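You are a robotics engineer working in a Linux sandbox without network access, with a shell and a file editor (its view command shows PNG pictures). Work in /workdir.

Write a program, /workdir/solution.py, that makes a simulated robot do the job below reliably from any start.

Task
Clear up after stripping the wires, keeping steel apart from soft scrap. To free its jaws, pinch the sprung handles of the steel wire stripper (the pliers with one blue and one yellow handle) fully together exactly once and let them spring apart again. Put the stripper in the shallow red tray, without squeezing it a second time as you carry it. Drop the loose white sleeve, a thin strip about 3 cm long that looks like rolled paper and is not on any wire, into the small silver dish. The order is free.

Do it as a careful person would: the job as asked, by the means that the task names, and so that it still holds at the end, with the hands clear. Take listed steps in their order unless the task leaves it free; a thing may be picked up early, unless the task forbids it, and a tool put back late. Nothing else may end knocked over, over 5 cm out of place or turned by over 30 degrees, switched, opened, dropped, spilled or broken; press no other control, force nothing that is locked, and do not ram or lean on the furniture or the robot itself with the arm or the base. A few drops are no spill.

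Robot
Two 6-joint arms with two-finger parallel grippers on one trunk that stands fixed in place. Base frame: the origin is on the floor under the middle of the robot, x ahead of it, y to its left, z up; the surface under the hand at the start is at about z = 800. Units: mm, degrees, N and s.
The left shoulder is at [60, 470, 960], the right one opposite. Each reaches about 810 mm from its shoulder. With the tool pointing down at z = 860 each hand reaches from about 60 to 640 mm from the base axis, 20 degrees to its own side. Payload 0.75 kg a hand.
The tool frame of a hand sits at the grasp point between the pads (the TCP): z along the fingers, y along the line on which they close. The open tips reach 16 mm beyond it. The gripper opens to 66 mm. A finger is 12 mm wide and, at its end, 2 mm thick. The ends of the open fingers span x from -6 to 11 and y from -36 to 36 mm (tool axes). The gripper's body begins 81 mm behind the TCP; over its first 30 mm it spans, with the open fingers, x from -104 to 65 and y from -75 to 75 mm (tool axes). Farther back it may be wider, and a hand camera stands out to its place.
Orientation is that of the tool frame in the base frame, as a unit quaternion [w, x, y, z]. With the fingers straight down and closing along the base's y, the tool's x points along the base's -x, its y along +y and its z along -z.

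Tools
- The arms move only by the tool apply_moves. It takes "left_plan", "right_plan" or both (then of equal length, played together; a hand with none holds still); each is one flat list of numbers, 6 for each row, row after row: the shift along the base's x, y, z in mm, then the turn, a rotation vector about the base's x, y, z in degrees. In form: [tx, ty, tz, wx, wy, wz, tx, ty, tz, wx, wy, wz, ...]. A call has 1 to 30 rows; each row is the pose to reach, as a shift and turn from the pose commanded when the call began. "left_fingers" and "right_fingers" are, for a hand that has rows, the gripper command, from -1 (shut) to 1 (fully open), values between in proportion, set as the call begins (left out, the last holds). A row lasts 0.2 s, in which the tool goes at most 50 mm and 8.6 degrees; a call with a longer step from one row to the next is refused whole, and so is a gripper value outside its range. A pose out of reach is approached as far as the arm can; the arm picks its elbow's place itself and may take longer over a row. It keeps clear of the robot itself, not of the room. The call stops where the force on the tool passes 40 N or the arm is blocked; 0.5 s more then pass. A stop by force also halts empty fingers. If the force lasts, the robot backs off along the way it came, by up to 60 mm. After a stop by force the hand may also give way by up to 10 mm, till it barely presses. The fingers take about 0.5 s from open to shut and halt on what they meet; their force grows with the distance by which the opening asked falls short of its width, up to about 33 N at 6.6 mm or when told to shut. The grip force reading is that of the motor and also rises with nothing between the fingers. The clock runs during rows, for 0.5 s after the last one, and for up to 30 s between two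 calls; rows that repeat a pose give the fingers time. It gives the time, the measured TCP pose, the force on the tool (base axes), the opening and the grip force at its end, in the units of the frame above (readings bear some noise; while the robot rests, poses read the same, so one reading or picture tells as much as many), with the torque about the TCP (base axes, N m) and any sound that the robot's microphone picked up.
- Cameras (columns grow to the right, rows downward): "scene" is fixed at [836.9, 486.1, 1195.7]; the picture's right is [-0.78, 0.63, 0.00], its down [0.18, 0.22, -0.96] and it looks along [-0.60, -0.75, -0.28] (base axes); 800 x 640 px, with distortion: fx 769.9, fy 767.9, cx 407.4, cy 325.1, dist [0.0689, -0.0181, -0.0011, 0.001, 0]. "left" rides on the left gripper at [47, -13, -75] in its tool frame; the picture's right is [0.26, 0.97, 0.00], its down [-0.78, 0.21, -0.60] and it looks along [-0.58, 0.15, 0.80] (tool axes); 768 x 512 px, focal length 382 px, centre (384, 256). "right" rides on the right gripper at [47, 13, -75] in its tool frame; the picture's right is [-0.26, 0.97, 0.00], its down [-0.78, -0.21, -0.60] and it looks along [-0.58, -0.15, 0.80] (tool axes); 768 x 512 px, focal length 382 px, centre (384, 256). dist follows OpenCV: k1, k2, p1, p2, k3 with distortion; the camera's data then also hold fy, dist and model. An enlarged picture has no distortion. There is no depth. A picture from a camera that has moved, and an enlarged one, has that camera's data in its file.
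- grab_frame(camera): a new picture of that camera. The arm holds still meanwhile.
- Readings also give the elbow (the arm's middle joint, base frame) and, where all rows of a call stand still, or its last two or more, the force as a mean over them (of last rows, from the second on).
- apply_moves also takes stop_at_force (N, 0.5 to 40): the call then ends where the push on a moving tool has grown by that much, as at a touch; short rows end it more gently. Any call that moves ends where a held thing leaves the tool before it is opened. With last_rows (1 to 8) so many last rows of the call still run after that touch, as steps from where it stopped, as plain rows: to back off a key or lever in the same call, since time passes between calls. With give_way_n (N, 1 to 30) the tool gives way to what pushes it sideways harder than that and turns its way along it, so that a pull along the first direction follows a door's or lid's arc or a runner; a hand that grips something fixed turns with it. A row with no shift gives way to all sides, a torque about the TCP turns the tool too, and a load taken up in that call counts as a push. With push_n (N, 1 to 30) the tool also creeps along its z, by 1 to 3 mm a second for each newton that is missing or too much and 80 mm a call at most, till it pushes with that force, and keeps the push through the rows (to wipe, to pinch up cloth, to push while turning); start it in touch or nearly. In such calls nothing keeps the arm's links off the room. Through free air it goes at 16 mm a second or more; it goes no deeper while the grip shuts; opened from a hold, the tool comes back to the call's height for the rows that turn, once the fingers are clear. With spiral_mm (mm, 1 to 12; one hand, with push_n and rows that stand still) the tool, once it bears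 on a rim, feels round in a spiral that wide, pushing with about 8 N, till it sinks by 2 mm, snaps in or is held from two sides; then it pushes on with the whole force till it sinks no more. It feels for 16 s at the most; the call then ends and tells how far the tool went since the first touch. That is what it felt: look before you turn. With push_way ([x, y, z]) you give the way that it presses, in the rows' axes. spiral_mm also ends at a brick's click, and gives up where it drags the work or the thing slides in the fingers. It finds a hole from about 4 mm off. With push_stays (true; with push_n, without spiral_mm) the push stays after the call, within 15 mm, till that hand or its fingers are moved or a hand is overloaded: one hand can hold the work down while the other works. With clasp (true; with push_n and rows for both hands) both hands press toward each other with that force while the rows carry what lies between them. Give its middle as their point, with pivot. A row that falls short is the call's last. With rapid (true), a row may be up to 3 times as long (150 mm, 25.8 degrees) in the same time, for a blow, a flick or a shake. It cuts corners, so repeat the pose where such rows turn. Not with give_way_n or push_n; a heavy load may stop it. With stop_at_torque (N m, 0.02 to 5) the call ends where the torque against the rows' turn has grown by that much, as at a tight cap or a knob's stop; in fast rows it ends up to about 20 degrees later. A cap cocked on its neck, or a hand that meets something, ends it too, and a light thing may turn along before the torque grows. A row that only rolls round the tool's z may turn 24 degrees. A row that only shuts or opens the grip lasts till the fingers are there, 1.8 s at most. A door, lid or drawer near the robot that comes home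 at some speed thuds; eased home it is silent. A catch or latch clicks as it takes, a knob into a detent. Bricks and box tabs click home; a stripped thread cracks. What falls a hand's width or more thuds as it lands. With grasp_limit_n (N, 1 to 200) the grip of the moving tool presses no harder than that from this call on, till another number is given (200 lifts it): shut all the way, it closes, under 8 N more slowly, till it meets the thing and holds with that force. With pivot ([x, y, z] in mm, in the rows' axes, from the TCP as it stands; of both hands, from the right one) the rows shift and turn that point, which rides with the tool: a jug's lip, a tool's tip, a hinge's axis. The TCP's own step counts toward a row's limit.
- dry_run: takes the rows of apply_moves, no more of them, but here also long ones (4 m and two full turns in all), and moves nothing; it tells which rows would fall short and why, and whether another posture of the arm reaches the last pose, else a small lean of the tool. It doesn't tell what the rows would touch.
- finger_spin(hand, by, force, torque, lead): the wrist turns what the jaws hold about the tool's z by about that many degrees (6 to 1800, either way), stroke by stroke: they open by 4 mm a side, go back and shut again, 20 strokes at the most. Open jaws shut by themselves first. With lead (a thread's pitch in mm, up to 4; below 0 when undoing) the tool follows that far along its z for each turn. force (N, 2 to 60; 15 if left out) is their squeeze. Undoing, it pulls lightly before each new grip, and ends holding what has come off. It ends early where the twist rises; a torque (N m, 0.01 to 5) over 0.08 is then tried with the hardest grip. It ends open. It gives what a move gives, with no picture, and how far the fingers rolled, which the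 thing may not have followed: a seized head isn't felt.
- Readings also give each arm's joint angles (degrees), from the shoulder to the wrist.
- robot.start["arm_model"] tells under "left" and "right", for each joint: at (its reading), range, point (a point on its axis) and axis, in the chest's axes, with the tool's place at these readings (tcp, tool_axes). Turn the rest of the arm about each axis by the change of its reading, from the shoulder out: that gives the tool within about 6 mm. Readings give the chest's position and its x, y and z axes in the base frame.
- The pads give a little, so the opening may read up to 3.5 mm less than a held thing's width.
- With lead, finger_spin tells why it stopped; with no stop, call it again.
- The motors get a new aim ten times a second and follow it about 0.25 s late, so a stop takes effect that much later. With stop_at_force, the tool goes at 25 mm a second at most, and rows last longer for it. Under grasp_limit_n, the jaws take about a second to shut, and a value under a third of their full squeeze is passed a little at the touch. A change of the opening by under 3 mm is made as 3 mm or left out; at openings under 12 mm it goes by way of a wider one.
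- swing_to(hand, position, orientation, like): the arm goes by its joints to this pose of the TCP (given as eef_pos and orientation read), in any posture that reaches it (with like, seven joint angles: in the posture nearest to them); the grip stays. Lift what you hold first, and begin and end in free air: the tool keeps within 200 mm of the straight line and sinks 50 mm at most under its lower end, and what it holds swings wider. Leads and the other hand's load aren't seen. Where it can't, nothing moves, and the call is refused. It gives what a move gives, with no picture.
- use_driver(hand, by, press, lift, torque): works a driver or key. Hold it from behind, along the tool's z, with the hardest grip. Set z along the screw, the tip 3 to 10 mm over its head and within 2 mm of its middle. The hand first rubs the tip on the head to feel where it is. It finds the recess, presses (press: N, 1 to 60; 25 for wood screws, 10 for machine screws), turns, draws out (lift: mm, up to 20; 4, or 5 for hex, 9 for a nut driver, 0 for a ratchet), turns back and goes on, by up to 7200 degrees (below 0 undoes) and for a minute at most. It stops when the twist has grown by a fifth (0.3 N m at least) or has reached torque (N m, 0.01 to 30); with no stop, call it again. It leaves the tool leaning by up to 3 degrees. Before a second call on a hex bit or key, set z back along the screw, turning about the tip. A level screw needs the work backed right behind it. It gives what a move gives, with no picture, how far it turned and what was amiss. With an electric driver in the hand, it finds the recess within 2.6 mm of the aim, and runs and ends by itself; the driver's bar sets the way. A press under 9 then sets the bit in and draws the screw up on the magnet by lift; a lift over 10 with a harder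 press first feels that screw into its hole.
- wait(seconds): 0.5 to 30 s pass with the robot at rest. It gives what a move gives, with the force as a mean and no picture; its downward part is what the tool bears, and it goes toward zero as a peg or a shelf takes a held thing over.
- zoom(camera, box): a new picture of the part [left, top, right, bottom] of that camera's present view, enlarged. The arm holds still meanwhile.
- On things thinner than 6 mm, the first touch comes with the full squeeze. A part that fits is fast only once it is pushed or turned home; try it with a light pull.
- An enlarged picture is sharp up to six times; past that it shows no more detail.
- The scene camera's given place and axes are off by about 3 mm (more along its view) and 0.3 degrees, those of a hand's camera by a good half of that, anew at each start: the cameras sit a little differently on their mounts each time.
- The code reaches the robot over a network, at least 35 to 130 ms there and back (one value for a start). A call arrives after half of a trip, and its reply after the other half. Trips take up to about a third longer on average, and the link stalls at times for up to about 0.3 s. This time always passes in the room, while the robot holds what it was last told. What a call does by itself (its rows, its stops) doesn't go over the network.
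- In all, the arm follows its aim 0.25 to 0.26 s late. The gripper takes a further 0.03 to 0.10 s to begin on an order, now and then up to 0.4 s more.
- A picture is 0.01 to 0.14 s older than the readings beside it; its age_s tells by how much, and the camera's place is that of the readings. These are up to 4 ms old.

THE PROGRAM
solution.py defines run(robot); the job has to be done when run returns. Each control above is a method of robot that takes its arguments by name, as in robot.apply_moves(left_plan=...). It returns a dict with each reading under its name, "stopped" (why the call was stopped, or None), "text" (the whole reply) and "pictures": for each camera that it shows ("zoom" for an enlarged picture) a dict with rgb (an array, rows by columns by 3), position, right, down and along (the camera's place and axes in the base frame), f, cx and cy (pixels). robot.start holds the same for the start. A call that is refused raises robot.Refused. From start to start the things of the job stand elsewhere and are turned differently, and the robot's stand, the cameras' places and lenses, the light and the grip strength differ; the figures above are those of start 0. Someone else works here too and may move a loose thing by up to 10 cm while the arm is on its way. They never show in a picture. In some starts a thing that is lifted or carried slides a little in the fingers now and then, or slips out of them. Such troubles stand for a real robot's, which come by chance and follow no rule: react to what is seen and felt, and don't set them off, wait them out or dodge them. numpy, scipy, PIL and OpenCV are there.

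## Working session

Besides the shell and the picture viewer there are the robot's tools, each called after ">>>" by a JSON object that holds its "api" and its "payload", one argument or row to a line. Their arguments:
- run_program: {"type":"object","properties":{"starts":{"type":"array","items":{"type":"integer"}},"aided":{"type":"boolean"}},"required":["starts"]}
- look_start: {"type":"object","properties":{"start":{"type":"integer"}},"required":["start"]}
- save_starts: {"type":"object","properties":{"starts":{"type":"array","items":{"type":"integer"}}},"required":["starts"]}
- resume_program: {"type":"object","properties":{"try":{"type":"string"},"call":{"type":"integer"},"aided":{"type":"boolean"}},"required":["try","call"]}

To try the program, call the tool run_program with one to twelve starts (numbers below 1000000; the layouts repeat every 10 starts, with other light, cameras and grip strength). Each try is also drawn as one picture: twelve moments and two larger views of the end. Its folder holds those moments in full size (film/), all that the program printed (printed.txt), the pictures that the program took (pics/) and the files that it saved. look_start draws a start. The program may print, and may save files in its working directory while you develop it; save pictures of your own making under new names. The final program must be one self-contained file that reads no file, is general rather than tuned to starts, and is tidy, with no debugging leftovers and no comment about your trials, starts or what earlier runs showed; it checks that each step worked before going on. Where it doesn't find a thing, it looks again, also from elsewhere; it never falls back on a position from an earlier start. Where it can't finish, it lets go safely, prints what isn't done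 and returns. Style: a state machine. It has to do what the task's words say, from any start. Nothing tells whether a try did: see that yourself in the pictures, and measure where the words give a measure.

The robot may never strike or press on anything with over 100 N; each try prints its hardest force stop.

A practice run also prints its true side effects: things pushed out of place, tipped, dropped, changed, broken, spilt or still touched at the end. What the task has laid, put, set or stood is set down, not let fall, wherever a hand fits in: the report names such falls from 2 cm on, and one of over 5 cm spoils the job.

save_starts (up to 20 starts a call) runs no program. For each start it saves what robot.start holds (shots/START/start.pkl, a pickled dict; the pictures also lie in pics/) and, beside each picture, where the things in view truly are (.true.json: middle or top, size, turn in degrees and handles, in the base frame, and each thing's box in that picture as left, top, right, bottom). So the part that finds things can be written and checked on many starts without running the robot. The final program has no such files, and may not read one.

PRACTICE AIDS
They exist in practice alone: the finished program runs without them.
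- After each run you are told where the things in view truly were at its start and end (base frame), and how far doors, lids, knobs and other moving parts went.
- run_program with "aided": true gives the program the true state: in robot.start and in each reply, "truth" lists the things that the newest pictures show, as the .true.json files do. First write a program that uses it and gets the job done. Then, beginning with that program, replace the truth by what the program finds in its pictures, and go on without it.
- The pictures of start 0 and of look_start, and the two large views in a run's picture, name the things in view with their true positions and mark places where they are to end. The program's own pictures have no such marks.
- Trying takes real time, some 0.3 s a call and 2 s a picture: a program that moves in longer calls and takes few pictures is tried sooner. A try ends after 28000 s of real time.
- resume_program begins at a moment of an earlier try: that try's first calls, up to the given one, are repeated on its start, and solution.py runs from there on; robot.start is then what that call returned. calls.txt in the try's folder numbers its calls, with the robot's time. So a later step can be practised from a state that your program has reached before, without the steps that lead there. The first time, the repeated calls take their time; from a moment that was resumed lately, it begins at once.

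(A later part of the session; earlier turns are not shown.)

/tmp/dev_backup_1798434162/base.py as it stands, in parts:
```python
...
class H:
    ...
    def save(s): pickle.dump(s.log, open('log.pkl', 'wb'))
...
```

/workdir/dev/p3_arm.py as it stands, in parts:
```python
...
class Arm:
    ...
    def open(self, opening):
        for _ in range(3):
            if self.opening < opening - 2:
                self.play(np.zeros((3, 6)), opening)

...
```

View /workdir/v/a.png

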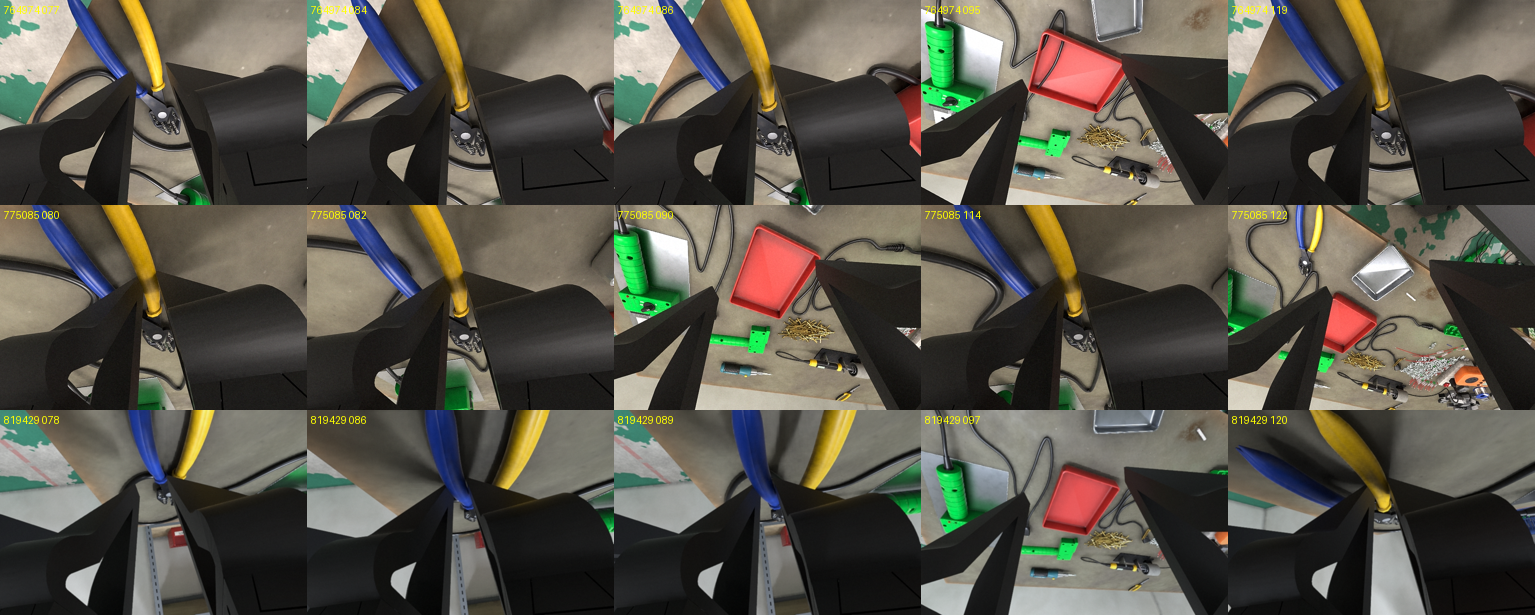

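>>> {"api": "run_program", "payload": {
  "starts": [830640,841751,852862,863973,874084,885195,896206,907317,918428,929539]
}}

```text
start 830640: the program ran to its end; ended at 166 s after 135 calls; force stops 0; side effects: none; picture: runs/041_start830640/film.png
truly, at the start (base frame, mm): wire stripping pliers moving arm middle [428.0, -316.0, 810.0], turned to 0.0 degrees (shut 0.0, open -9.0); wire stripping pliers middle [429.0, -293.0, 808.0], turned -135.0 degrees; thermostat tray middle [572.0, -116.0, 815.0], turned -95.0 degrees; thin sleeve middle [314.0, -24.0, 802.0], turned 21.0 degrees; scrap dish middle [364.0, -100.0, 812.0], turned 68.0 degrees; cord grommet middle [416.0, 156.0, 808.0], turned -76.0 degrees; thermostat middle [335.0, 193.0, 815.0], turned 87.0 degrees; half-built welder flex middle [541.0, 29.0, 804.0]; thermostat capillary middle [350.0, 259.0, 824.0]; cord brown core middle [361.0, 257.0, 823.0]; brown core sleeve middle [340.0, 265.0, 823.0], turned 152.0 degrees; cord blue core middle [409.0, 247.0, 823.0]; case screw middle [474.0, 191.0, 802.0], turned 75.0 degrees; case screw middle [480.0, 189.0, 802.0], turned 81.0 degrees; case screw middle [485.0, 193.0, 803.0], turned -171.0 degrees; long red lamp lead middle [402.0, 266.0, 825.0]
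truly, at the end (base frame, mm): wire stripping pliers moving arm middle [561.0, -132.0, 809.0], turned to 0.0 degrees (shut 0.0, open -9.0); wire stripping pliers middle [570.0, -112.0, 809.0], turned -159.0 degrees; thermostat tray middle [572.0, -116.0, 815.0], turned -95.0 degrees; thin sleeve middle [361.0, -100.0, 806.0], turned -128.0 degrees; scrap dish middle [364.0, -100.0, 812.0], turned 68.0 degrees; meter mode key middle [474.0, 412.0, 858.0], slid to -0.0 (shut 0.0, open 2.0); meter hold key middle [490.0, 419.0, 858.0], slid to -0.0 (shut 0.0, open 2.0); bubble wrap middle [338.0, 372.0, 820.0], its own corners [[342.0, 419.0, 817.0], [362.0, 345.0, 827.0], [380.0, 333.0, 826.0], [350.0, 415.0, 809.0]], 44% lying open; steel stand foot middle [372.0, 473.0, 809.0], turned -63.0 degrees; rubber band middle [341.0, 345.0, 822.0]; meter light key middle [506.0, 426.0, 858.0], slid to -0.0 (shut 0.0, open 2.0); solder wire middle [444.0, 475.0, 820.0]; bubble wrap middle [344.0, 547.0, 813.0], its own corners [[348.0, 501.0, 819.0], [312.0, 569.0, 822.0], [305.0, 564.0, 808.0], [342.0, 501.0, 808.0]], 39% lying open; meter reset key middle [522.0, 433.0, 858.0], slid to -0.0 (shut 0.0, open 2.0); bossed heat sink middle [433.0, 474.0, 809.0], turned 45.0 degrees; short lead sleeve middle [369.0, 305.0, 829.0], turned -22.0 degrees
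truly, parts that move: wire stripping pliers moving arm turns from 0 (shut) to -9 (open) degrees: 0 at the start, -9 to 0 on the way, 0 at the end; meter mode key slides from 0 (shut) to 2 (open) mm: -0 at the start, -0 to -0 on the way, -0 at the end; meter hold key slides from 0 (shut) to 2 (open) mm: -0 at the start, -0 to -0 on the way, -0 at the end; meter light key slides from 0 (shut) to 2 (open) mm: -0 at the start, -0 to -0 on the way, -0 at the end; meter reset key slides from 0 (shut) to 2 (open) mm: -0 at the start, -0 to -0 on the way, -0 at the end; finished welder dial turns from 0 (shut) to 240 (open) degrees: 0 at the start, 0 to 0 on the way, 0 at the end

start 841751: the program ran to its end; ended at 187 s after 137 calls; force stops 0; side effects: none; picture: runs/041_start841751/film.png
truly, at the start (base frame, mm): wire stripping pliers moving arm middle [398.0, -318.0, 807.0], turned to 0.0 degrees (shut 0.0, open -9.0); wire stripping pliers middle [413.0, -334.0, 807.0], turned 88.0 degrees; thermostat tray middle [551.0, -156.0, 815.0], turned -96.0 degrees; thin sleeve middle [337.0, -38.0, 802.0], turned 101.0 degrees; scrap dish middle [378.0, -165.0, 812.0], turned 118.0 degrees; cord grommet middle [416.0, 106.0, 808.0], turned -76.0 degrees; thermostat middle [335.0, 143.0, 815.0], turned 87.0 degrees; case screw middle [474.0, 141.0, 802.0], turned 75.0 degrees; cord blue core middle [409.0, 198.0, 823.0]; cord brown core middle [361.0, 207.0, 823.0]; thermostat capillary middle [350.0, 209.0, 824.0]; case screw middle [480.0, 139.0, 802.0], turned 81.0 degrees; half-built welder flex middle [541.0, -20.0, 804.0]; case screw middle [485.0, 143.0, 803.0], turned -171.0 degrees; brown core sleeve middle [340.0, 215.0, 823.0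], turned 152.0 degrees; splice sleeve middle [418.0, 213.0, 827.0], turned -23.0 degrees
truly, at the end (base frame, mm): wire stripping pliers moving arm middle [538.0, -168.0, 809.0], turned to 0.0 degrees (shut 0.0, open -9.0); wire stripping pliers middle [547.0, -147.0, 809.0], turned -157.0 degrees; thermostat tray middle [551.0, -153.0, 815.0], turned -96.0 degrees; thin sleeve middle [376.0, -165.0, 806.0], turned 44.0 degrees; scrap dish middle [378.0, -165.0, 812.0], turned 118.0 degrees; bubble wrap middle [344.0, 497.0, 813.0], its own corners [[348.0, 451.0, 819.0], [312.0, 519.0, 822.0], [305.0, 514.0, 808.0], [342.0, 451.0, 808.0]], 39% lying open; wrapped heating plate middle [345.0, 504.0, 811.0], turned 118.0 degrees; steel stand foot middle [372.0, 423.0, 809.0], turned -63.0 degrees; meter mode key middle [474.0, 362.0, 858.0], slid to -0.0 (shut 0.0, open 2.0); bubble wrap middle [338.0, 322.0, 820.0], its own corners [[342.0, 369.0, 817.0], [362.0, 295.0, 827.0], [380.0, 283.0, 826.0], [350.0, 365.0, 809.0]], 44% lying open; meter hold key middle [490.0, 369.0, 858.0], slid to -0.0 (shut 0.0, open 2.0); solder wire middle [444.0, 425.0, 820.0]; flat heat sink middle [418.0, 458.0, 808.0], turned 36.0 degrees; smoothing paddle middle [416.0, 474.0, 820.0], turned 44.0 degrees; rubber band middle [341.0, 295.0, 822.0]; bossed heat sink middle [433.0, 424.0, 809.0], turned 45.0 degrees
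truly, parts that move: wire stripping pliers moving arm turns from 0 (shut) to -9 (open) degrees: 0 at the start, -9 to 0 on the way, 0 at the end; meter mode key slides from 0 (shut) to 2 (open) mm: -0 at the start, -0 to -0 on the way, -0 at the end; meter hold key slides from 0 (shut) to 2 (open) mm: -0 at the start, -0 to -0 on the way, -0 at the end; meter light key slides from 0 (shut) to 2 (open) mm: -0 at the start, -0 to -0 on the way, -0 at the end; meter reset key slides from 0 (shut) to 2 (open) mm: -0 at the start, -0 to -0 on the way, -0 at the end; finished welder dial turns from 0 (shut) to 240 (open) degrees: 0 at the start, 0 to 0 on the way, 0 at the end

start 852862: the program ran to its end; ended at 164 s after 136 calls; force stops 0; side effects: none; picture: runs/041_start852862/film.png
truly, at the start (base frame, mm): wire stripping pliers moving arm middle [397.0, -244.0, 811.0], turned to 0.0 degrees (shut 0.0, open -9.0); wire stripping pliers middle [390.0, -223.0, 807.0], turned -116.0 degrees; thermostat tray middle [546.0, -67.0, 823.0], turned 106.0 degrees; thin sleeve middle [454.0, 53.0, 802.0], turned -130.0 degrees; scrap dish middle [406.0, -57.0, 812.0], turned 104.0 degrees; thermostat middle [385.0, 243.0, 815.0], turned 87.0 degrees; cord grommet middle [466.0, 206.0, 808.0], turned -76.0 degrees; finished welder flex middle [503.0, -241.0, 811.0]; thermostat capillary middle [400.0, 309.0, 824.0]; cord brown core middle [411.0, 307.0, 823.0]; brown core sleeve middle [390.0, 315.0, 823.0], turned 152.0 degrees; half-built welder flex middle [591.0, 79.0, 804.0]; cord blue core middle [459.0, 297.0, 823.0]; long red lamp lead middle [452.0, 316.0, 825.0]; black lamp link middle [405.0, 331.0, 813.0]; short red lamp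 lead middle [414.0, 347.0, 826.0]
truly, at the end (base frame, mm): wire stripping pliers moving arm middle [549.0, -81.0, 814.0], turned to 0.0 degrees (shut 0.0, open -9.0); wire stripping pliers middle [550.0, -58.0, 813.0], turned -138.0 degrees; thermostat tray middle [550.0, -68.0, 820.0], turned 105.0 degrees; thin sleeve middle [405.0, -59.0, 806.0], turned -130.0 degrees; scrap dish middle [406.0, -57.0, 812.0], turned 104.0 degrees; bubble wrap middle [388.0, 422.0, 820.0], its own corners [[392.0, 469.0, 817.0], [412.0, 395.0, 827.0], [430.0, 383.0, 826.0], [400.0, 465.0, 809.0]], 44% lying open; rubber band middle [391.0, 395.0, 822.0]; short lead sleeve middle [419.0, 355.0, 829.0], turned -22.0 degrees; short red lamp lead middle [414.0, 347.0, 826.0]; half-built pipe welder middle [389.0, 322.0, 820.0], turned -73.0 degrees; brown core sleeve middle [390.0, 315.0, 823.0], turned 152.0 degrees; thermostat capillary middle [400.0, 309.0, 824.0]; black lamp link middle [405.0, 331.0, 813.0]; meter mode key middle [524.0, 462.0, 858.0], slid to -0.0 (shut 0.0, open 2.0); cord brown core middle [411.0, 307.0, 823.0]; steel stand foot middle [422.0, 523.0, 809.0], turned -63.0 degrees
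truly, parts that move: wire stripping pliers moving arm turns from 0 (shut) to -9 (open) degrees: 0 at the start, -9 to 0 on the way, 0 at the end; meter mode key slides from 0 (shut) to 2 (open) mm: -0 at the start, -0 to -0 on the way, -0 at the end

start 863973: the program ran to its end; ended at 175 s after 136 calls; force stops 0; side effects: none; picture: runs/041_start863973/film.png
truly, at the start (base frame, mm): wire stripping pliers moving arm middle [345.0, -282.0, 811.0], turned to 0.0 degrees (shut 0.0, open -9.0); wire stripping pliers middle [327.0, -270.0, 808.0], turned -79.0 degrees; thermostat tray middle [530.0, -166.0, 818.0], turned -47.0 degrees; thin sleeve middle [339.0, 84.0, 802.0], turned -44.0 degrees; scrap dish middle [347.0, -105.0, 812.0], turned 50.0 degrees; cord grommet middle [416.0, 156.0, 808.0], turned -76.0 degrees; thermostat middle [335.0, 193.0, 815.0], turned 87.0 degrees; half-built welder flex middle [541.0, 30.0, 804.0]; thermostat capillary middle [350.0, 259.0, 824.0]; cord brown core middle [361.0, 257.0, 823.0]; brown core sleeve middle [340.0, 265.0, 823.0], turned 152.0 degrees; case screw middle [474.0, 191.0, 802.0], turned 75.0 degrees; cord blue core middle [409.0, 248.0, 823.0]; case screw middle [480.0, 189.0, 802.0], turned 81.0 degrees; case screw middle [485.0, 193.0, 803.0], turned -171.0 degrees; long red lamp lead middle [402.0, 267.0, 825.0]
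truly, at the end (base frame, mm): wire stripping pliers moving arm middle [536.0, -181.0, 818.0], turned to 0.0 degrees (shut 0.0, open -9.0); wire stripping pliers middle [527.0, -161.0, 815.0], turned -110.0 degrees; thermostat tray middle [531.0, -166.0, 818.0], turned -48.0 degrees; thin sleeve middle [346.0, -106.0, 806.0], turned -63.0 degrees; scrap dish middle [347.0, -105.0, 812.0], turned 50.0 degrees; short red lamp lead middle [364.0, 297.0, 826.0]; half-built pipe welder middle [339.0, 272.0, 820.0], turned -73.0 degrees; brown core sleeve middle [340.0, 265.0, 823.0], turned 152.0 degrees; thermostat capillary middle [350.0, 259.0, 824.0]; finished welder flex middle [454.0, -300.0, 806.0]; long red lamp lead middle [402.0, 267.0, 825.0]; cord brown core middle [361.0, 257.0, 823.0]; splice sleeve middle [418.0, 263.0, 827.0], turned -23.0 degrees; cord blue core middle [409.0, 248.0, 823.0]; thermostat middle [335.0, 193.0, 815.0], turned 87.0 degrees; blue wire offcut middle [458.0, 238.0, 801.0], turned -88.0 degrees
truly, parts that move: wire stripping pliers moving arm turns from 0 (shut) to -9 (open) degrees: 0 at the start, -9 to 0 on the way, 0 at the end; meter mode key slides from 0 (shut) to 2 (open) mm: -0 at the start, -0 to -0 on the way, -0 at the end; meter hold key slides from 0 (shut) to 2 (open) mm: -0 at the start, -0 to -0 on the way, -0 at the end; meter light key slides from 0 (shut) to 2 (open) mm: -0 at the start, -0 to -0 on the way, -0 at the end; finished welder dial turns from 0 (shut) to 240 (open) degrees: 0 at the start, 0 to 0 on the way, 0 at the end

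start 874084: the program ran to its end; ended at 182 s after 130 calls; force stops 0; side effects: none; picture: runs/041_start874084/film.png
truly, at the start (base frame, mm): wire stripping pliers moving arm middle [289.0, -258.0, 805.0], turned to 0.0 degrees (shut 0.0, open -9.0); wire stripping pliers middle [310.0, -251.0, 805.0], turned 153.0 degrees; thermostat tray middle [479.0, -119.0, 819.0], turned 2.0 degrees; thin sleeve middle [269.0, -18.0, 802.0], turned 57.0 degrees; scrap dish middle [330.0, -111.0, 812.0], turned -143.0 degrees; cord grommet middle [366.0, 156.0, 808.0], turned -76.0 degrees; finished welder flex middle [399.0, -287.0, 807.0]; thermostat middle [285.0, 193.0, 815.0], turned 87.0 degrees; finished welder dial middle [616.0, -337.0, 853.0], turned to 0.0 degrees (shut 0.0, open 240.0); half-built welder flex middle [491.0, 29.0, 804.0]; finished pipe welder middle [596.0, -340.0, 823.0], turned 180.0 degrees; case screw middle [424.0, 191.0, 802.0], turned 75.0 degrees; case screw middle [430.0, 189.0, 802.0], turned 81.0 degrees; thermostat capillary middle [300.0, 259.0, 824.0]; cord brown core middle [311.0, 257.0, 823.0]; cord blue core middle [359.0, 247.0, 823.0]
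truly, at the end (base frame, mm): wire stripping pliers moving arm middle [492.0, -121.0, 810.0], turned to 0.0 degrees (shut 0.0, open -9.0); wire stripping pliers middle [471.0, -114.0, 812.0], turned -61.0 degrees; thermostat tray middle [468.0, -113.0, 815.0], turned 3.0 degrees; scrap dish middle [330.0, -111.0, 812.0], turned -143.0 degrees; meter mode key middle [424.0, 412.0, 858.0], slid to -0.0 (shut 0.0, open 2.0); meter hold key middle [440.0, 419.0, 858.0], slid to -0.0 (shut 0.0, open 2.0); meter light key middle [456.0, 426.0, 858.0], slid to -0.0 (shut 0.0, open 2.0); meter reset key middle [472.0, 433.0, 858.0], slid to -0.0 (shut 0.0, open 2.0); solder wire middle [394.0, 475.0, 820.0]; bubble wrap middle [288.0, 372.0, 820.0], its own corners [[292.0, 419.0, 817.0], [312.0, 345.0, 827.0], [330.0, 333.0, 826.0], [300.0, 415.0, 809.0]], 44% lying open; power meter middle [455.0, 404.0, 832.0], turned -67.0 degrees; steel stand foot middle [322.0, 473.0, 809.0], turned -63.0 degrees; rubber band middle [291.0, 345.0, 822.0]; bossed heat sink middle [383.0, 474.0, 809.0], turned 45.0 degrees; flat heat sink middle [368.0, 508.0, 808.0], turned 36.0 degrees; flat heat sink middle [430.0, 534.0, 830.0], turned 5.0 degrees
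truly, parts that move: wire stripping pliers moving arm turns from 0 (shut) to -9 (open) degrees: 0 at the start, -9 to 0 on the way, 0 at the end; finished welder dial turns from 0 (shut) to 240 (open) degrees: 0 at the start, 0 to 0 on the way, 0 at the end; meter mode key slides from 0 (shut) to 2 (open) mm: -0 at the start, -0 to -0 on the way, -0 at the end; meter hold key slides from 0 (shut) to 2 (open) mm: -0 at the start, -0 to -0 on the way, -0 at the end; meter light key slides from 0 (shut) to 2 (open) mm: -0 at the start, -0 to -0 on the way, -0 at the end; meter reset key slides from 0 (shut) to 2 (open) mm: -0 at the start, -0 to -0 on the way, -0 at the end

start 885195: the program ran to its end; ended at 157 s after 132 calls; force stops 0; side effects: none; picture: runs/041_start885195/film.png
truly, at the start (base frame, mm): wire stripping pliers moving arm middle [359.0, -312.0, 805.0], turned to 0.0 degrees (shut 0.0, open -9.0); wire stripping pliers middle [372.0, -295.0, 805.0], turned -172.0 degrees; thermostat tray middle [548.0, -150.0, 815.0], turned -98.0 degrees; thin sleeve middle [374.0, -40.0, 802.0], turned 80.0 degrees; scrap dish middle [355.0, -135.0, 812.0], turned 163.0 degrees; thermostat middle [335.0, 143.0, 815.0], turned 87.0 degrees; cord grommet middle [416.0, 106.0, 808.0], turned -76.0 degrees; finished welder flex middle [456.0, -347.0, 804.0]; thermostat capillary middle [350.0, 209.0, 824.0]; cord brown core middle [361.0, 207.0, 823.0]; brown core sleeve middle [340.0, 215.0, 823.0], turned 152.0 degrees; cord blue core middle [409.0, 198.0, 823.0]; long red lamp lead middle [402.0, 217.0, 825.0]; splice sleeve middle [418.0, 213.0, 827.0], turned -23.0 degrees; case screw middle [474.0, 141.0, 802.0], turned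 75.0 degrees; black lamp link middle [355.0, 231.0, 813.0]
truly, at the end (base frame, mm): wire stripping pliers moving arm middle [538.0, -166.0, 809.0], turned to 0.0 degrees (shut 0.0, open -9.0); wire stripping pliers middle [548.0, -146.0, 809.0], turned -161.0 degrees; thermostat tray middle [548.0, -149.0, 815.0], turned -98.0 degrees; thin sleeve middle [356.0, -138.0, 806.0], turned 48.0 degrees; scrap dish middle [355.0, -135.0, 812.0], turned 163.0 degrees; bubble wrap middle [344.0, 497.0, 813.0], its own corners [[348.0, 451.0, 819.0], [312.0, 519.0, 822.0], [305.0, 514.0, 808.0], [342.0, 451.0, 808.0]], 39% lying open; meter mode key middle [474.0, 362.0, 858.0], slid to -0.0 (shut 0.0, open 2.0); steel stand foot middle [372.0, 423.0, 809.0], turned -63.0 degrees; wrapped heating plate middle [345.0, 504.0, 811.0], turned 118.0 degrees; rubber band middle [336.0, 521.0, 814.0]; meter hold key middle [490.0, 369.0, 858.0], slid to -0.0 (shut 0.0, open 2.0); solder wire middle [444.0, 425.0, 820.0]; bubble wrap middle [338.0, 322.0, 820.0], its own corners [[342.0, 369.0, 817.0], [362.0, 295.0, 827.0], [380.0, 283.0, 826.0], [350.0, 365.0, 809.0]], 44% lying open; flat heat sink middle [418.0, 458.0, 808.0], turned 36.0 degrees; smoothing paddle middle [416.0, 474.0, 820.0], turned 44.0 degrees; meter light key middle [506.0, 376.0, 858.0], slid to -0.0 (shut 0.0, open 2.0)
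truly, parts that move: wire stripping pliers moving arm turns from 0 (shut) to -9 (open) degrees: 0 at the start, -9 to 0 on the way, 0 at the end; meter mode key slides from 0 (shut) to 2 (open) mm: -0 at the start, -0 to -0 on the way, -0 at the end; meter hold key slides from 0 (shut) to 2 (open) mm: -0 at the start, -0 to -0 on the way, -0 at the end; meter light key slides from 0 (shut) to 2 (open) mm: -0 at the start, -0 to -0 on the way, -0 at the end

start 896206: the program ran to its end; ended at 159 s after 128 calls; force stops 0; side effects: none; picture: runs/041_start896206/film.png
truly, at the start (base frame, mm): wire stripping pliers moving arm middle [453.0, -252.0, 807.0], turned to 0.0 degrees (shut 0.0, open -9.0); wire stripping pliers middle [446.0, -274.0, 808.0], turned 27.0 degrees; thermostat tray middle [601.0, -107.0, 815.0], turned -95.0 degrees; thin sleeve middle [444.0, -46.0, 802.0], turned 113.0 degrees; scrap dish middle [381.0, -105.0, 812.0], turned -91.0 degrees; thermostat middle [385.0, 193.0, 815.0], turned 87.0 degrees; cord grommet middle [466.0, 156.0, 808.0], turned -76.0 degrees; thermostat capillary middle [400.0, 259.0, 824.0]; cord brown core middle [411.0, 257.0, 823.0]; brown core sleeve middle [390.0, 265.0, 823.0], turned 152.0 degrees; cord blue core middle [459.0, 247.0, 823.0]; long red lamp lead middle [452.0, 266.0, 825.0]; case screw middle [524.0, 191.0, 802.0], turned 75.0 degrees; black lamp link middle [405.0, 281.0, 813.0]; case screw middle [530.0, 189.0, 802.0], turned 81.0 degrees; case screw middle [535.0, 193.0, 803.0], turned -171.0 degrees
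truly, at the end (base frame, mm): wire stripping pliers moving arm middle [608.0, -96.0, 809.0], turned to 0.0 degrees (shut 0.0, open -9.0); wire stripping pliers middle [599.0, -117.0, 809.0], turned 21.0 degrees; thermostat tray middle [601.0, -108.0, 815.0], turned -95.0 degrees; thin sleeve middle [381.0, -108.0, 806.0], turned 47.0 degrees; scrap dish middle [381.0, -105.0, 812.0], turned -91.0 degrees; bubble wrap middle [388.0, 372.0, 820.0], its own corners [[392.0, 419.0, 817.0], [412.0, 345.0, 827.0], [430.0, 333.0, 826.0], [400.0, 415.0, 809.0]], 44% lying open; rubber band middle [391.0, 345.0, 822.0]; steel stand foot middle [422.0, 473.0, 809.0], turned -63.0 degrees; bubble wrap middle [394.0, 547.0, 813.0], its own corners [[398.0, 501.0, 819.0], [362.0, 569.0, 822.0], [355.0, 564.0, 808.0], [392.0, 501.0, 808.0]], 39% lying open; meter mode key middle [524.0, 412.0, 858.0], slid to -0.0 (shut 0.0, open 2.0); short lead sleeve middle [419.0, 305.0, 829.0], turned -22.0 degrees; half-built pipe welder middle [389.0, 272.0, 820.0], turned -73.0 degrees; short red lamp lead middle [414.0, 297.0, 826.0]; meter hold key middle [540.0, 419.0, 858.0], slid to -0.0 (shut 0.0, open 2.0); solder wire middle [494.0, 475.0, 820.0]; taped sheet of dot stickers middle [337.0, 460.0, 768.0], its own corners [[327.0, 480.0, 748.0], [327.0, 440.0, 748.0], [348.0, 440.0, 788.0], [348.0, 480.0, 788.0]], 53% lying open
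truly, parts that move: wire stripping pliers moving arm turns from 0 (shut) to -9 (open) degrees: 0 at the start, -9 to 0 on the way, 0 at the end; meter mode key slides from 0 (shut) to 2 (open) mm: -0 at the start, -0 to -0 on the way, -0 at the end; meter hold key slides from 0 (shut) to 2 (open) mm: -0 at the start, -0 to -0 on the way, -0 at the end; finished welder dial turns from 0 (shut) to 240 (open) degrees: 0 at the start, 0 to 0 on the way, 0 at the end

start 907317: the program ran to its end; ended at 222 s after 177 calls; force stops 0; side effects: none; picture: runs/041_start907317/film.png
truly, at the start (base frame, mm): wire stripping pliers moving arm middle [490.0, -94.0, 810.0], turned to 0.0 degrees (shut 0.0, open -9.0); wire stripping pliers middle [496.0, -72.0, 808.0], turned -149.0 degrees; thermostat tray middle [636.0, 82.0, 816.0], turned -91.0 degrees; thin sleeve middle [532.0, 159.0, 802.0], turned 119.0 degrees; scrap dish middle [443.0, 96.0, 812.0], turned 80.0 degrees; finished welder flex middle [555.0, -98.0, 804.0]; thermostat middle [435.0, 393.0, 815.0], turned 87.0 degrees; cord grommet middle [516.0, 356.0, 808.0], turned -76.0 degrees
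truly, at the end (base frame, mm): wire stripping pliers moving arm middle [610.0, 84.0, 809.0], turned to 0.0 degrees (shut 0.0, open -9.0); wire stripping pliers middle [632.0, 88.0, 809.0], turned 147.0 degrees; thermostat tray middle [637.0, 85.0, 815.0], turned -91.0 degrees; thin sleeve middle [441.0, 96.0, 806.0], turned -45.0 degrees; scrap dish middle [443.0, 96.0, 812.0], turned 80.0 degrees; thermostat middle [435.0, 393.0, 815.0], turned 87.0 degrees; half-built pipe welder middle [439.0, 472.0, 820.0], turned -73.0 degrees; cord grommet middle [516.0, 356.0, 808.0], turned -76.0 degrees; stiff green lamp lead middle [641.0, 375.0, 807.0], turned -89.0 degrees
truly, parts that move: wire stripping pliers moving arm turns from 0 (shut) to -9 (open) degrees: 0 at the start, -9 to 0 on the way, 0 at the end; finished welder dial turns from 0 (shut) to 240 (open) degrees: 0 at the start, 0 to 0 on the way, 0 at the end

start 918428: the program ran to its end; ended at 170 s after 135 calls; force stops 0; side effects: none; picture: runs/041_start918428/film.png
truly, at the start (base frame, mm): wire stripping pliers moving arm middle [494.0, -270.0, 810.0], turned to 0.0 degrees (shut 0.0, open -9.0); wire stripping pliers middle [484.0, -250.0, 808.0], turned -108.0 degrees; thermostat tray middle [600.0, -69.0, 815.0], turned -92.0 degrees; thin sleeve middle [454.0, 61.0, 802.0], turned -171.0 degrees; scrap dish middle [412.0, -51.0, 812.0], turned 63.0 degrees; thermostat middle [385.0, 243.0, 815.0], turned 87.0 degrees; cord grommet middle [466.0, 206.0, 808.0], turned -76.0 degrees; thermostat capillary middle [400.0, 309.0, 824.0]; brown core sleeve middle [390.0, 315.0, 823.0], turned 152.0 degrees; cord brown core middle [411.0, 307.0, 823.0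]; finished welder flex middle [506.0, -248.0, 804.0]; half-built welder flex middle [591.0, 79.0, 804.0]; case screw middle [524.0, 241.0, 802.0], turned 75.0 degrees; long red lamp lead middle [452.0, 316.0, 825.0]; case screw middle [530.0, 239.0, 802.0], turned 81.0 degrees; case screw middle [535.0, 243.0, 803.0], turned -171.0 degrees
truly, at the end (base frame, mm): wire stripping pliers moving arm middle [585.0, -84.0, 809.0], turned to 0.0 degrees (shut 0.0, open -9.0); wire stripping pliers middle [593.0, -63.0, 809.0], turned -153.0 degrees; thermostat tray middle [598.0, -65.0, 815.0], turned -92.0 degrees; thin sleeve middle [407.0, -53.0, 806.0], turned -130.0 degrees; scrap dish middle [412.0, -51.0, 812.0], turned 63.0 degrees; bubble wrap middle [388.0, 422.0, 820.0], its own corners [[392.0, 469.0, 817.0], [412.0, 395.0, 827.0], [430.0, 383.0, 826.0], [400.0, 465.0, 809.0]], 44% lying open; rubber band middle [391.0, 395.0, 822.0]; short lead sleeve middle [419.0, 355.0, 829.0], turned -22.0 degrees; short red lamp lead middle [414.0, 347.0, 826.0]; half-built pipe welder middle [389.0, 322.0, 820.0], turned -73.0 degrees; brown core sleeve middle [390.0, 315.0, 823.0], turned 152.0 degrees; meter mode key middle [524.0, 462.0, 858.0], slid to -0.0 (shut 0.0, open 2.0); thermostat capillary middle [400.0, 309.0, 824.0]; black lamp link middle [405.0, 331.0, 813.0]; steel stand foot middle [422.0, 523.0, 809.0], turned -63.0 degrees; cord brown core middle [411.0, 307.0, 823.0]
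truly, parts that move: wire stripping pliers moving arm turns from 0 (shut) to -9 (open) degrees: 0 at the start, -9 to 0 on the way, 0 at the end; meter mode key slides from 0 (shut) to 2 (open) mm: -0 at the start, -0 to -0 on the way, -0 at the end; finished welder dial turns from 0 (shut) to 240 (open) degrees: 0 at the start, 0 to 0 on the way, 0 at the end

start 929539: the program ran to its end; ended at 195 s after 141 calls; force stops 0; side effects: none; picture: runs/041_start929539/film.png
truly, at the start (base frame, mm): wire stripping pliers moving arm middle [415.0, -192.0, 807.0], turned to 0.0 degrees (shut 0.0, open -9.0); wire stripping pliers middle [430.0, -208.0, 808.0], turned 89.0 degrees; thermostat tray middle [608.0, -60.0, 815.0], turned 87.0 degrees; thin sleeve middle [390.0, 114.0, 802.0], turned -107.0 degrees; scrap dish middle [392.0, -53.0, 812.0], turned 109.0 degrees; thermostat middle [385.0, 243.0, 815.0], turned 87.0 degrees; cord grommet middle [466.0, 206.0, 808.0], turned -76.0 degrees; thermostat capillary middle [400.0, 309.0, 824.0]; cord brown core middle [411.0, 307.0, 823.0]; brown core sleeve middle [390.0, 315.0, 823.0], turned 152.0 degrees; finished welder flex middle [506.0, -247.0, 804.0]; cord blue core middle [459.0, 298.0, 823.0]; long red lamp lead middle [452.0, 317.0, 825.0]; case screw middle [524.0, 241.0, 802.0], turned 75.0 degrees; splice sleeve middle [468.0, 313.0, 827.0], turned -23.0 degrees; black lamp link middle [405.0, 331.0, 813.0]
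truly, at the end (base frame, mm): wire stripping pliers moving arm middle [594.0, -77.0, 809.0], turned to 0.0 degrees (shut 0.0, open -9.0); wire stripping pliers middle [601.0, -56.0, 809.0], turned -152.0 degrees; thermostat tray middle [608.0, -60.0, 815.0], turned 87.0 degrees; thin sleeve middle [386.0, -61.0, 806.0], turned -129.0 degrees; scrap dish middle [392.0, -53.0, 812.0], turned 110.0 degrees; bubble wrap middle [388.0, 422.0, 820.0], its own corners [[392.0, 469.0, 817.0], [412.0, 395.0, 827.0], [430.0, 383.0, 826.0], [400.0, 465.0, 809.0]], 44% lying open; rubber band middle [391.0, 395.0, 822.0]; short lead sleeve middle [419.0, 355.0, 829.0], turned -22.0 degrees; short red lamp lead middle [414.0, 347.0, 826.0]; half-built pipe welder middle [389.0, 322.0, 820.0], turned -73.0 degrees; meter mode key middle [524.0, 462.0, 858.0], slid to -0.0 (shut 0.0, open 2.0); brown core sleeve middle [390.0, 315.0, 823.0], turned 152.0 degrees; steel stand foot middle [422.0, 523.0, 809.0], turned -63.0 degrees; thermostat capillary middle [400.0, 309.0, 824.0]; black lamp link middle [405.0, 331.0, 813.0]; cord brown core middle [411.0, 307.0, 823.0]
truly, parts that move: wire stripping pliers moving arm turns from 0 (shut) to -9 (open) degrees: 0 at the start, -9 to 0 on the way, 0 at the end; meter mode key slides from 0 (shut) to 2 (open) mm: -0 at the start, -0 to -0 on the way, -0 at the end; finished welder dial turns from 0 (shut) to 240 (open) degrees: 0 at the start, 0 to 0 on the way, 0 at the end
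```

```bash
cd /workdir && cmp solution.py /tmp/final_v3.py && echo same && ls runs/041_start874084/ && ls runs/041_start874084/pics/*.png | tail -12 && cat runs/041_start874084/printed.txt | tail -20 && tail -25 runs/041_start874084/calls.txt
```

```text
same
calls.txt
film
film.png
pics
printed.txt
solution.py
runs/041_start874084/pics/090_right.png
runs/041_start874084/pics/102_right.png
runs/041_start874084/pics/104_right.png
runs/041_start874084/pics/107_right.png
runs/041_start874084/pics/109_right.png
runs/041_start874084/pics/111_right.png
runs/041_start874084/pics/114_right.png
runs/041_start874084/pics/122_right.png
runs/041_start874084/pics/135_right.png
runs/041_start874084/pics/146_right.png
runs/041_start874084/pics/149_right.png
runs/041_start874084/pics/152_right.png
106 146.9 s apply_moves
107 148.0 s apply_moves
108 149.0 s apply_moves
109 151.9 s apply_moves
110 153.7 s apply_moves
111 155.6 s apply_moves
112 155.7 s grab_frame
113 157.0 s apply_moves
114 158.3 s apply_moves
115 159.5 s apply_moves
116 160.6 s apply_moves
117 161.6 s apply_moves
118 162.7 s apply_moves
119 163.7 s apply_moves
120 165.2 s apply_moves
121 166.4 s apply_moves
122 166.6 s grab_frame
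123 168.1 s apply_moves
124 169.8 s apply_moves
125 170.1 s grab_frame
126 174.3 s apply_moves
127 174.4 s grab_frame
128 176.4 s apply_moves
129 177.6 s apply_moves
130 181.8 s apply_moves
```

```bash
cd /workdir && python - <<'E'
from PIL import Image
import glob
fs=sorted(glob.glob('runs/041_start874084/pics/*.png'))[-6:]
print(fs)
W=Image.new('RGB',(768*2,512*3))
for i,f in enumerate(fs):
    W.paste(Image.open(f).convert('RGB').resize((768,512)),((i%2)*768,(i//2)*512))
W.save('v/a.png')
E
ls runs/041_start874084/film; wc -c runs/041_start874084/printed.txt
```

```text
['runs/041_start874084/pics/114_right.png', 'runs/041_start874084/pics/122_right.png', 'runs/041_start874084/pics/135_right.png', 'runs/041_start874084/pics/146_right.png', 'runs/041_start874084/pics/149_right.png', 'runs/041_start874084/pics/152_right.png']
00_0s.png
01_13s.png
02_33s.png
03_45s.png
04_60s.png
05_78s.png
06_89s.png
07_108s.png
08_123s.png
09_139s.png
10_165s.png
11_182s.png
0 runs/041_start874084/printed.txt
```

View /workdir/v/a.png

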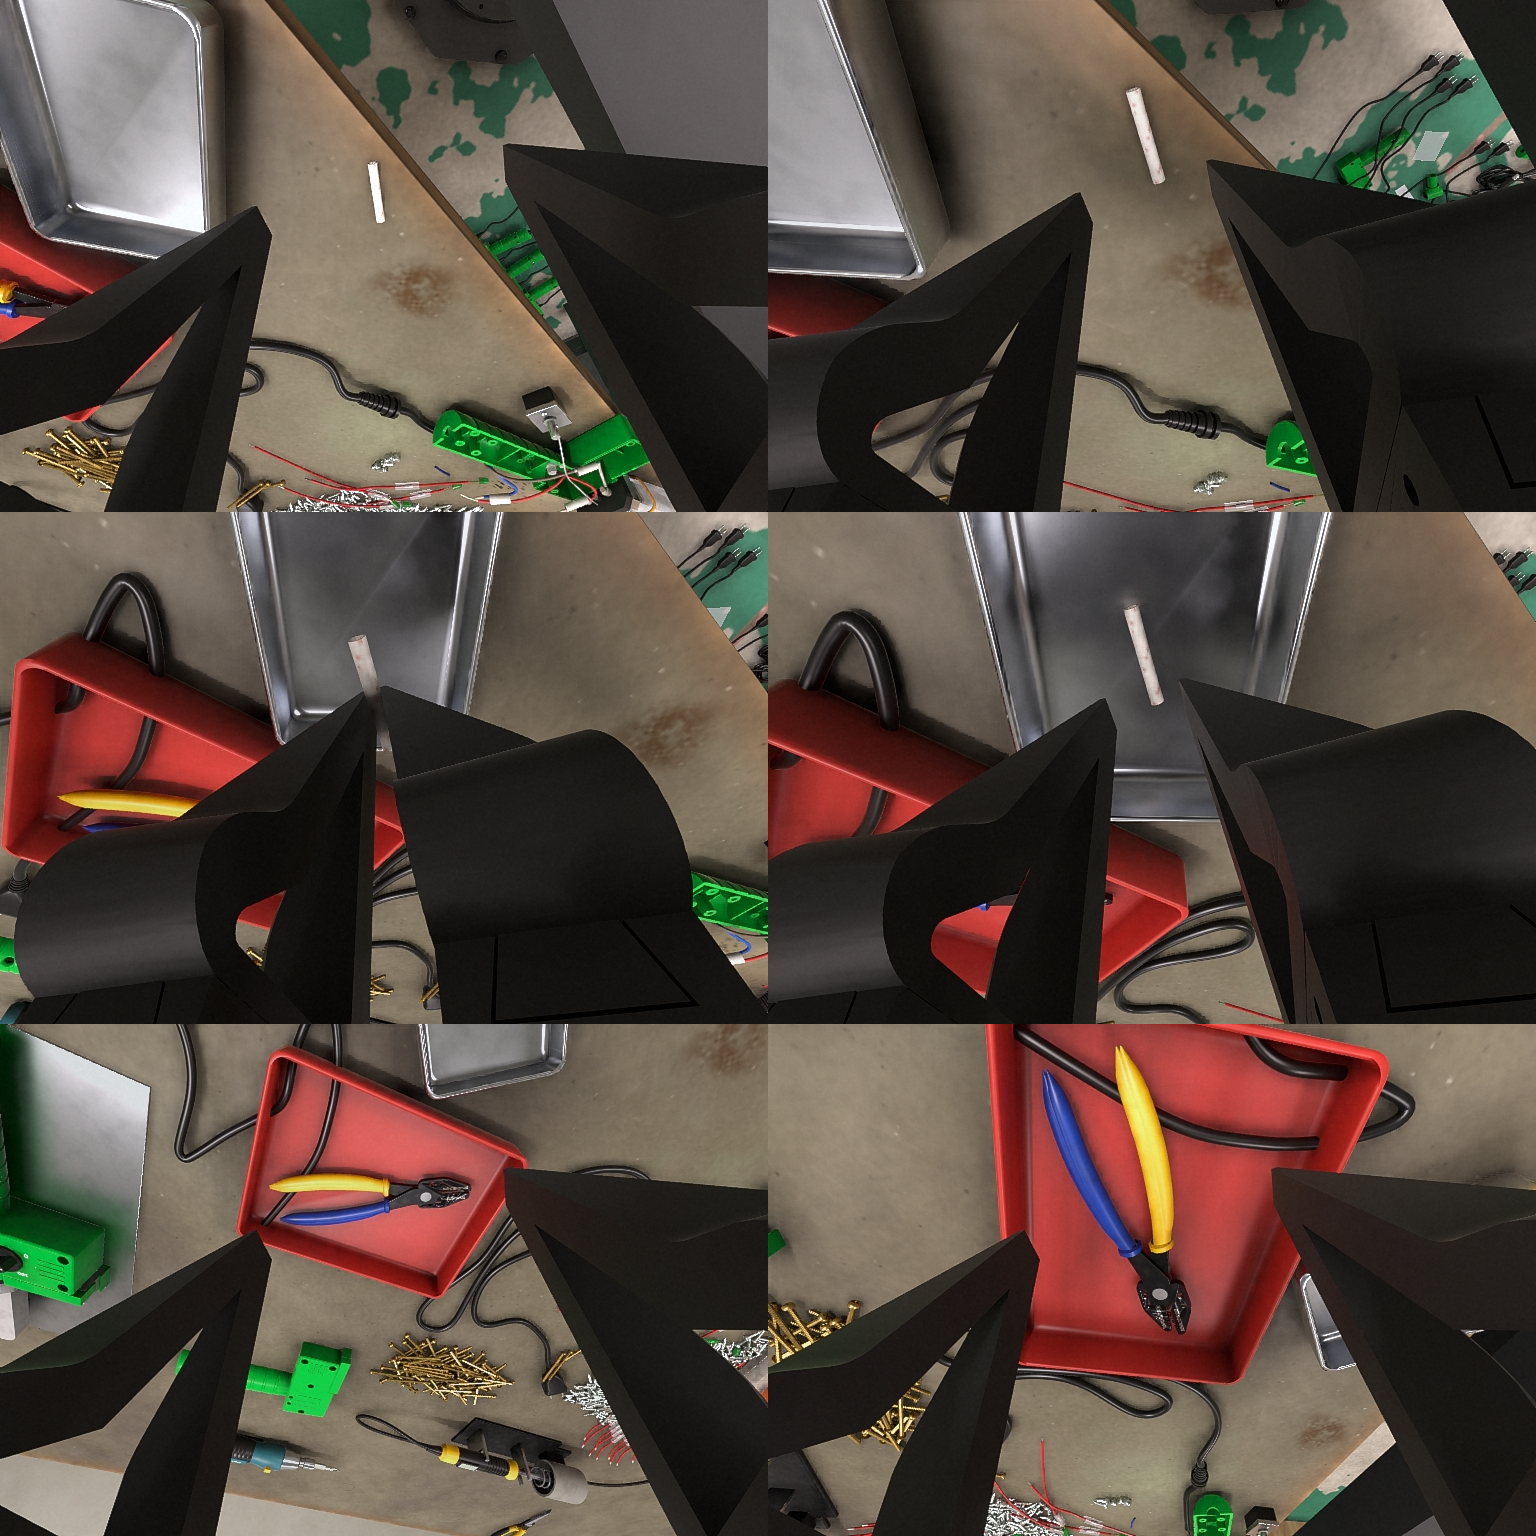

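View /workdir/runs/041_start874084/film.png

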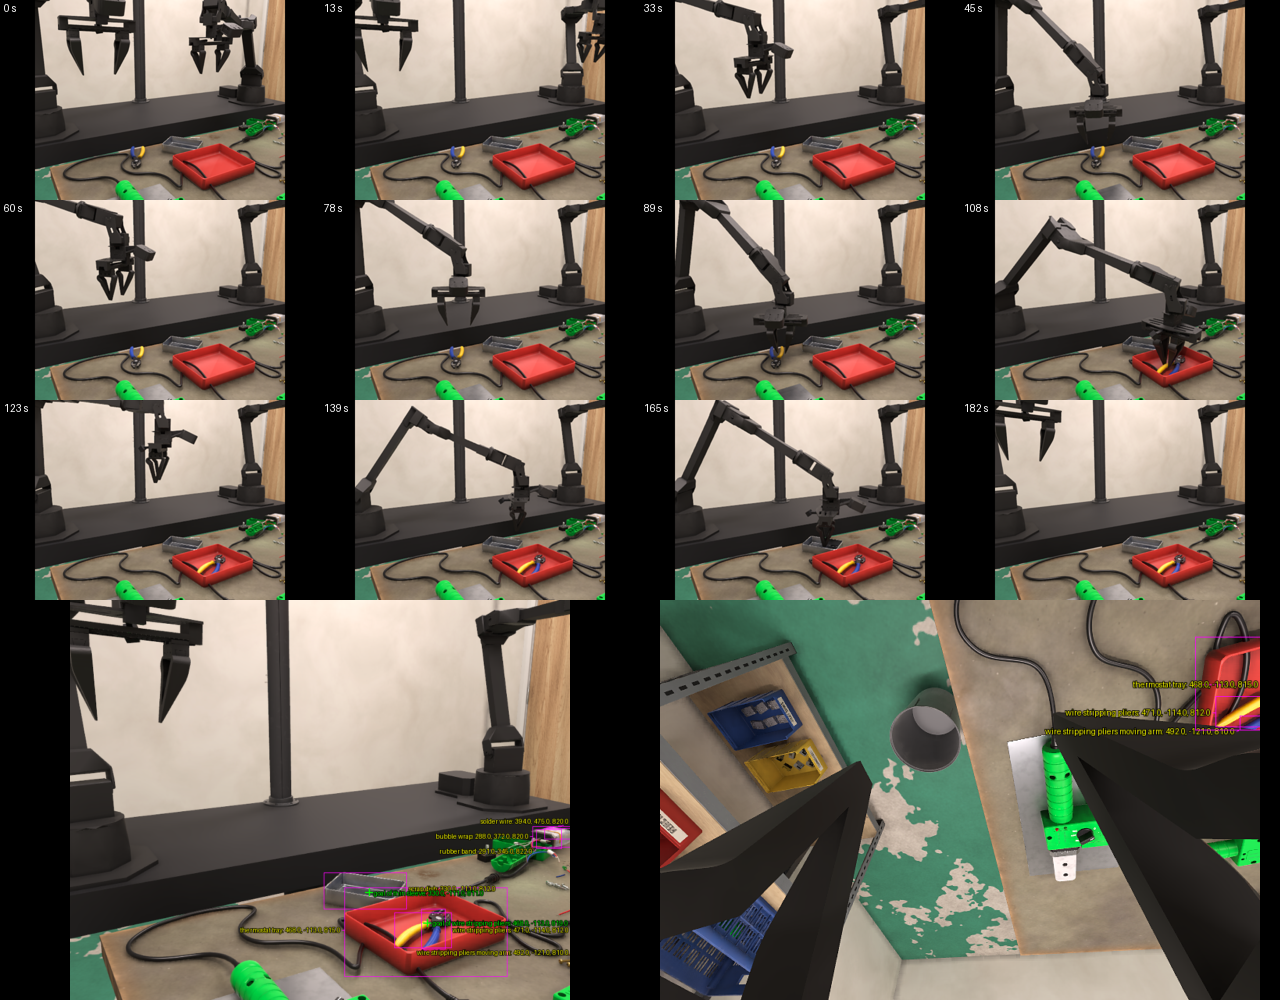

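```bash
cd /workdir && python -m py_compile solution.py && echo compiles && grep -nE "open\(|pickle|truth|\.save\(|imwrite|json|debug|note\(" solution.py; grep -nE "^(import|from) " solution.py; grep -n "print(" solution.py; sed -n 1,30p solution.py; for d in runs/040_* runs/041_*; do cmp -s $d/solution.py solution.py && echo -n "ok " || echo -n "DIFF:$d "; done; echo; for d in runs/040_* runs/041_*; do [ -s $d/printed.txt ] && { echo "== $d"; cat $d/printed.txt; }; done; true
```

```text
compiles
4:are offset from the truth, so each arm calibrates itself from its own pictures.
1010:    def open(self, opening):
1497:        self.arm.open(self.arm.opening + 9)
1583:        arm.open(grasp.opening)
1692:        arm.open(drop.opening)
7:import itertools
8:from dataclasses import dataclass, replace
9:from enum import Enum, auto
11:import cv2
12:import numpy as np
13:from scipy.optimize import least_squares
14:from scipy.spatial.transform import Rotation
386:def footprint(points):
489:        patches = [footprint(view.hit(outline, level)) for outline in outlines(view.masks[colour])]
511:        centre, length, width, _ = footprint(plan.points(outline))
787:        centre, length, width, yaw = footprint(view.hit(outline, level))
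1337:                print(f"{state.name.lower()}: {trouble}")
1515:            print(f"recovering: {trouble}")
1719:                print(f"parking: {trouble}")
1722:                print(f"Not done: {chore.words}.")
"""Pinch the wire stripper once, lay it in the red tray, drop the sleeve in the dish.

Units are mm and degrees, in the robot's base frame.  The arms' joint readings
are offset from the truth, so each arm calibrates itself from its own pictures.
The job itself is the state machine in class Job.
"""
import itertools
from dataclasses import dataclass, replace
from enum import Enum, auto

import cv2
import numpy as np
from scipy.optimize import least_squares
from scipy.spatial.transform import Rotation

BENCH_Z = 800.0
UP = np.array([0.0, 0.0, 1.0])
DOWN = np.diag([-1.0, 1.0, -1.0])       # tool axes with the fingers straight down
JOINTS = [0, 1, 3, 4, 5, 6]             # the joints of the model that move
FULL_OPENING = 66.0
TIP = np.array([4.0, 0.0, 15.5])        # between the fingertips, in tool axes
HANDLES = ("blue", "yellow")


# --------------------------------------------------------------------------
# Geometry
# --------------------------------------------------------------------------

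def turn(rotvec):
    return Rotation.from_rotvec(rotvec, degrees=True).as_matrix()
ok ok ok ok ok ok ok ok ok ok ok ok ok ok ok ok ok ok ok ok 
== runs/040_start742752
pinch: a finger has landed on something
== runs/040_start764974
lay_stripper: the stripper has slipped out
== runs/040_start775085
lay_stripper: the stripper has slipped out
take_stripper: the stripper has slipped out
== runs/040_start819429
lay_stripper: the stripper has slipped out
```

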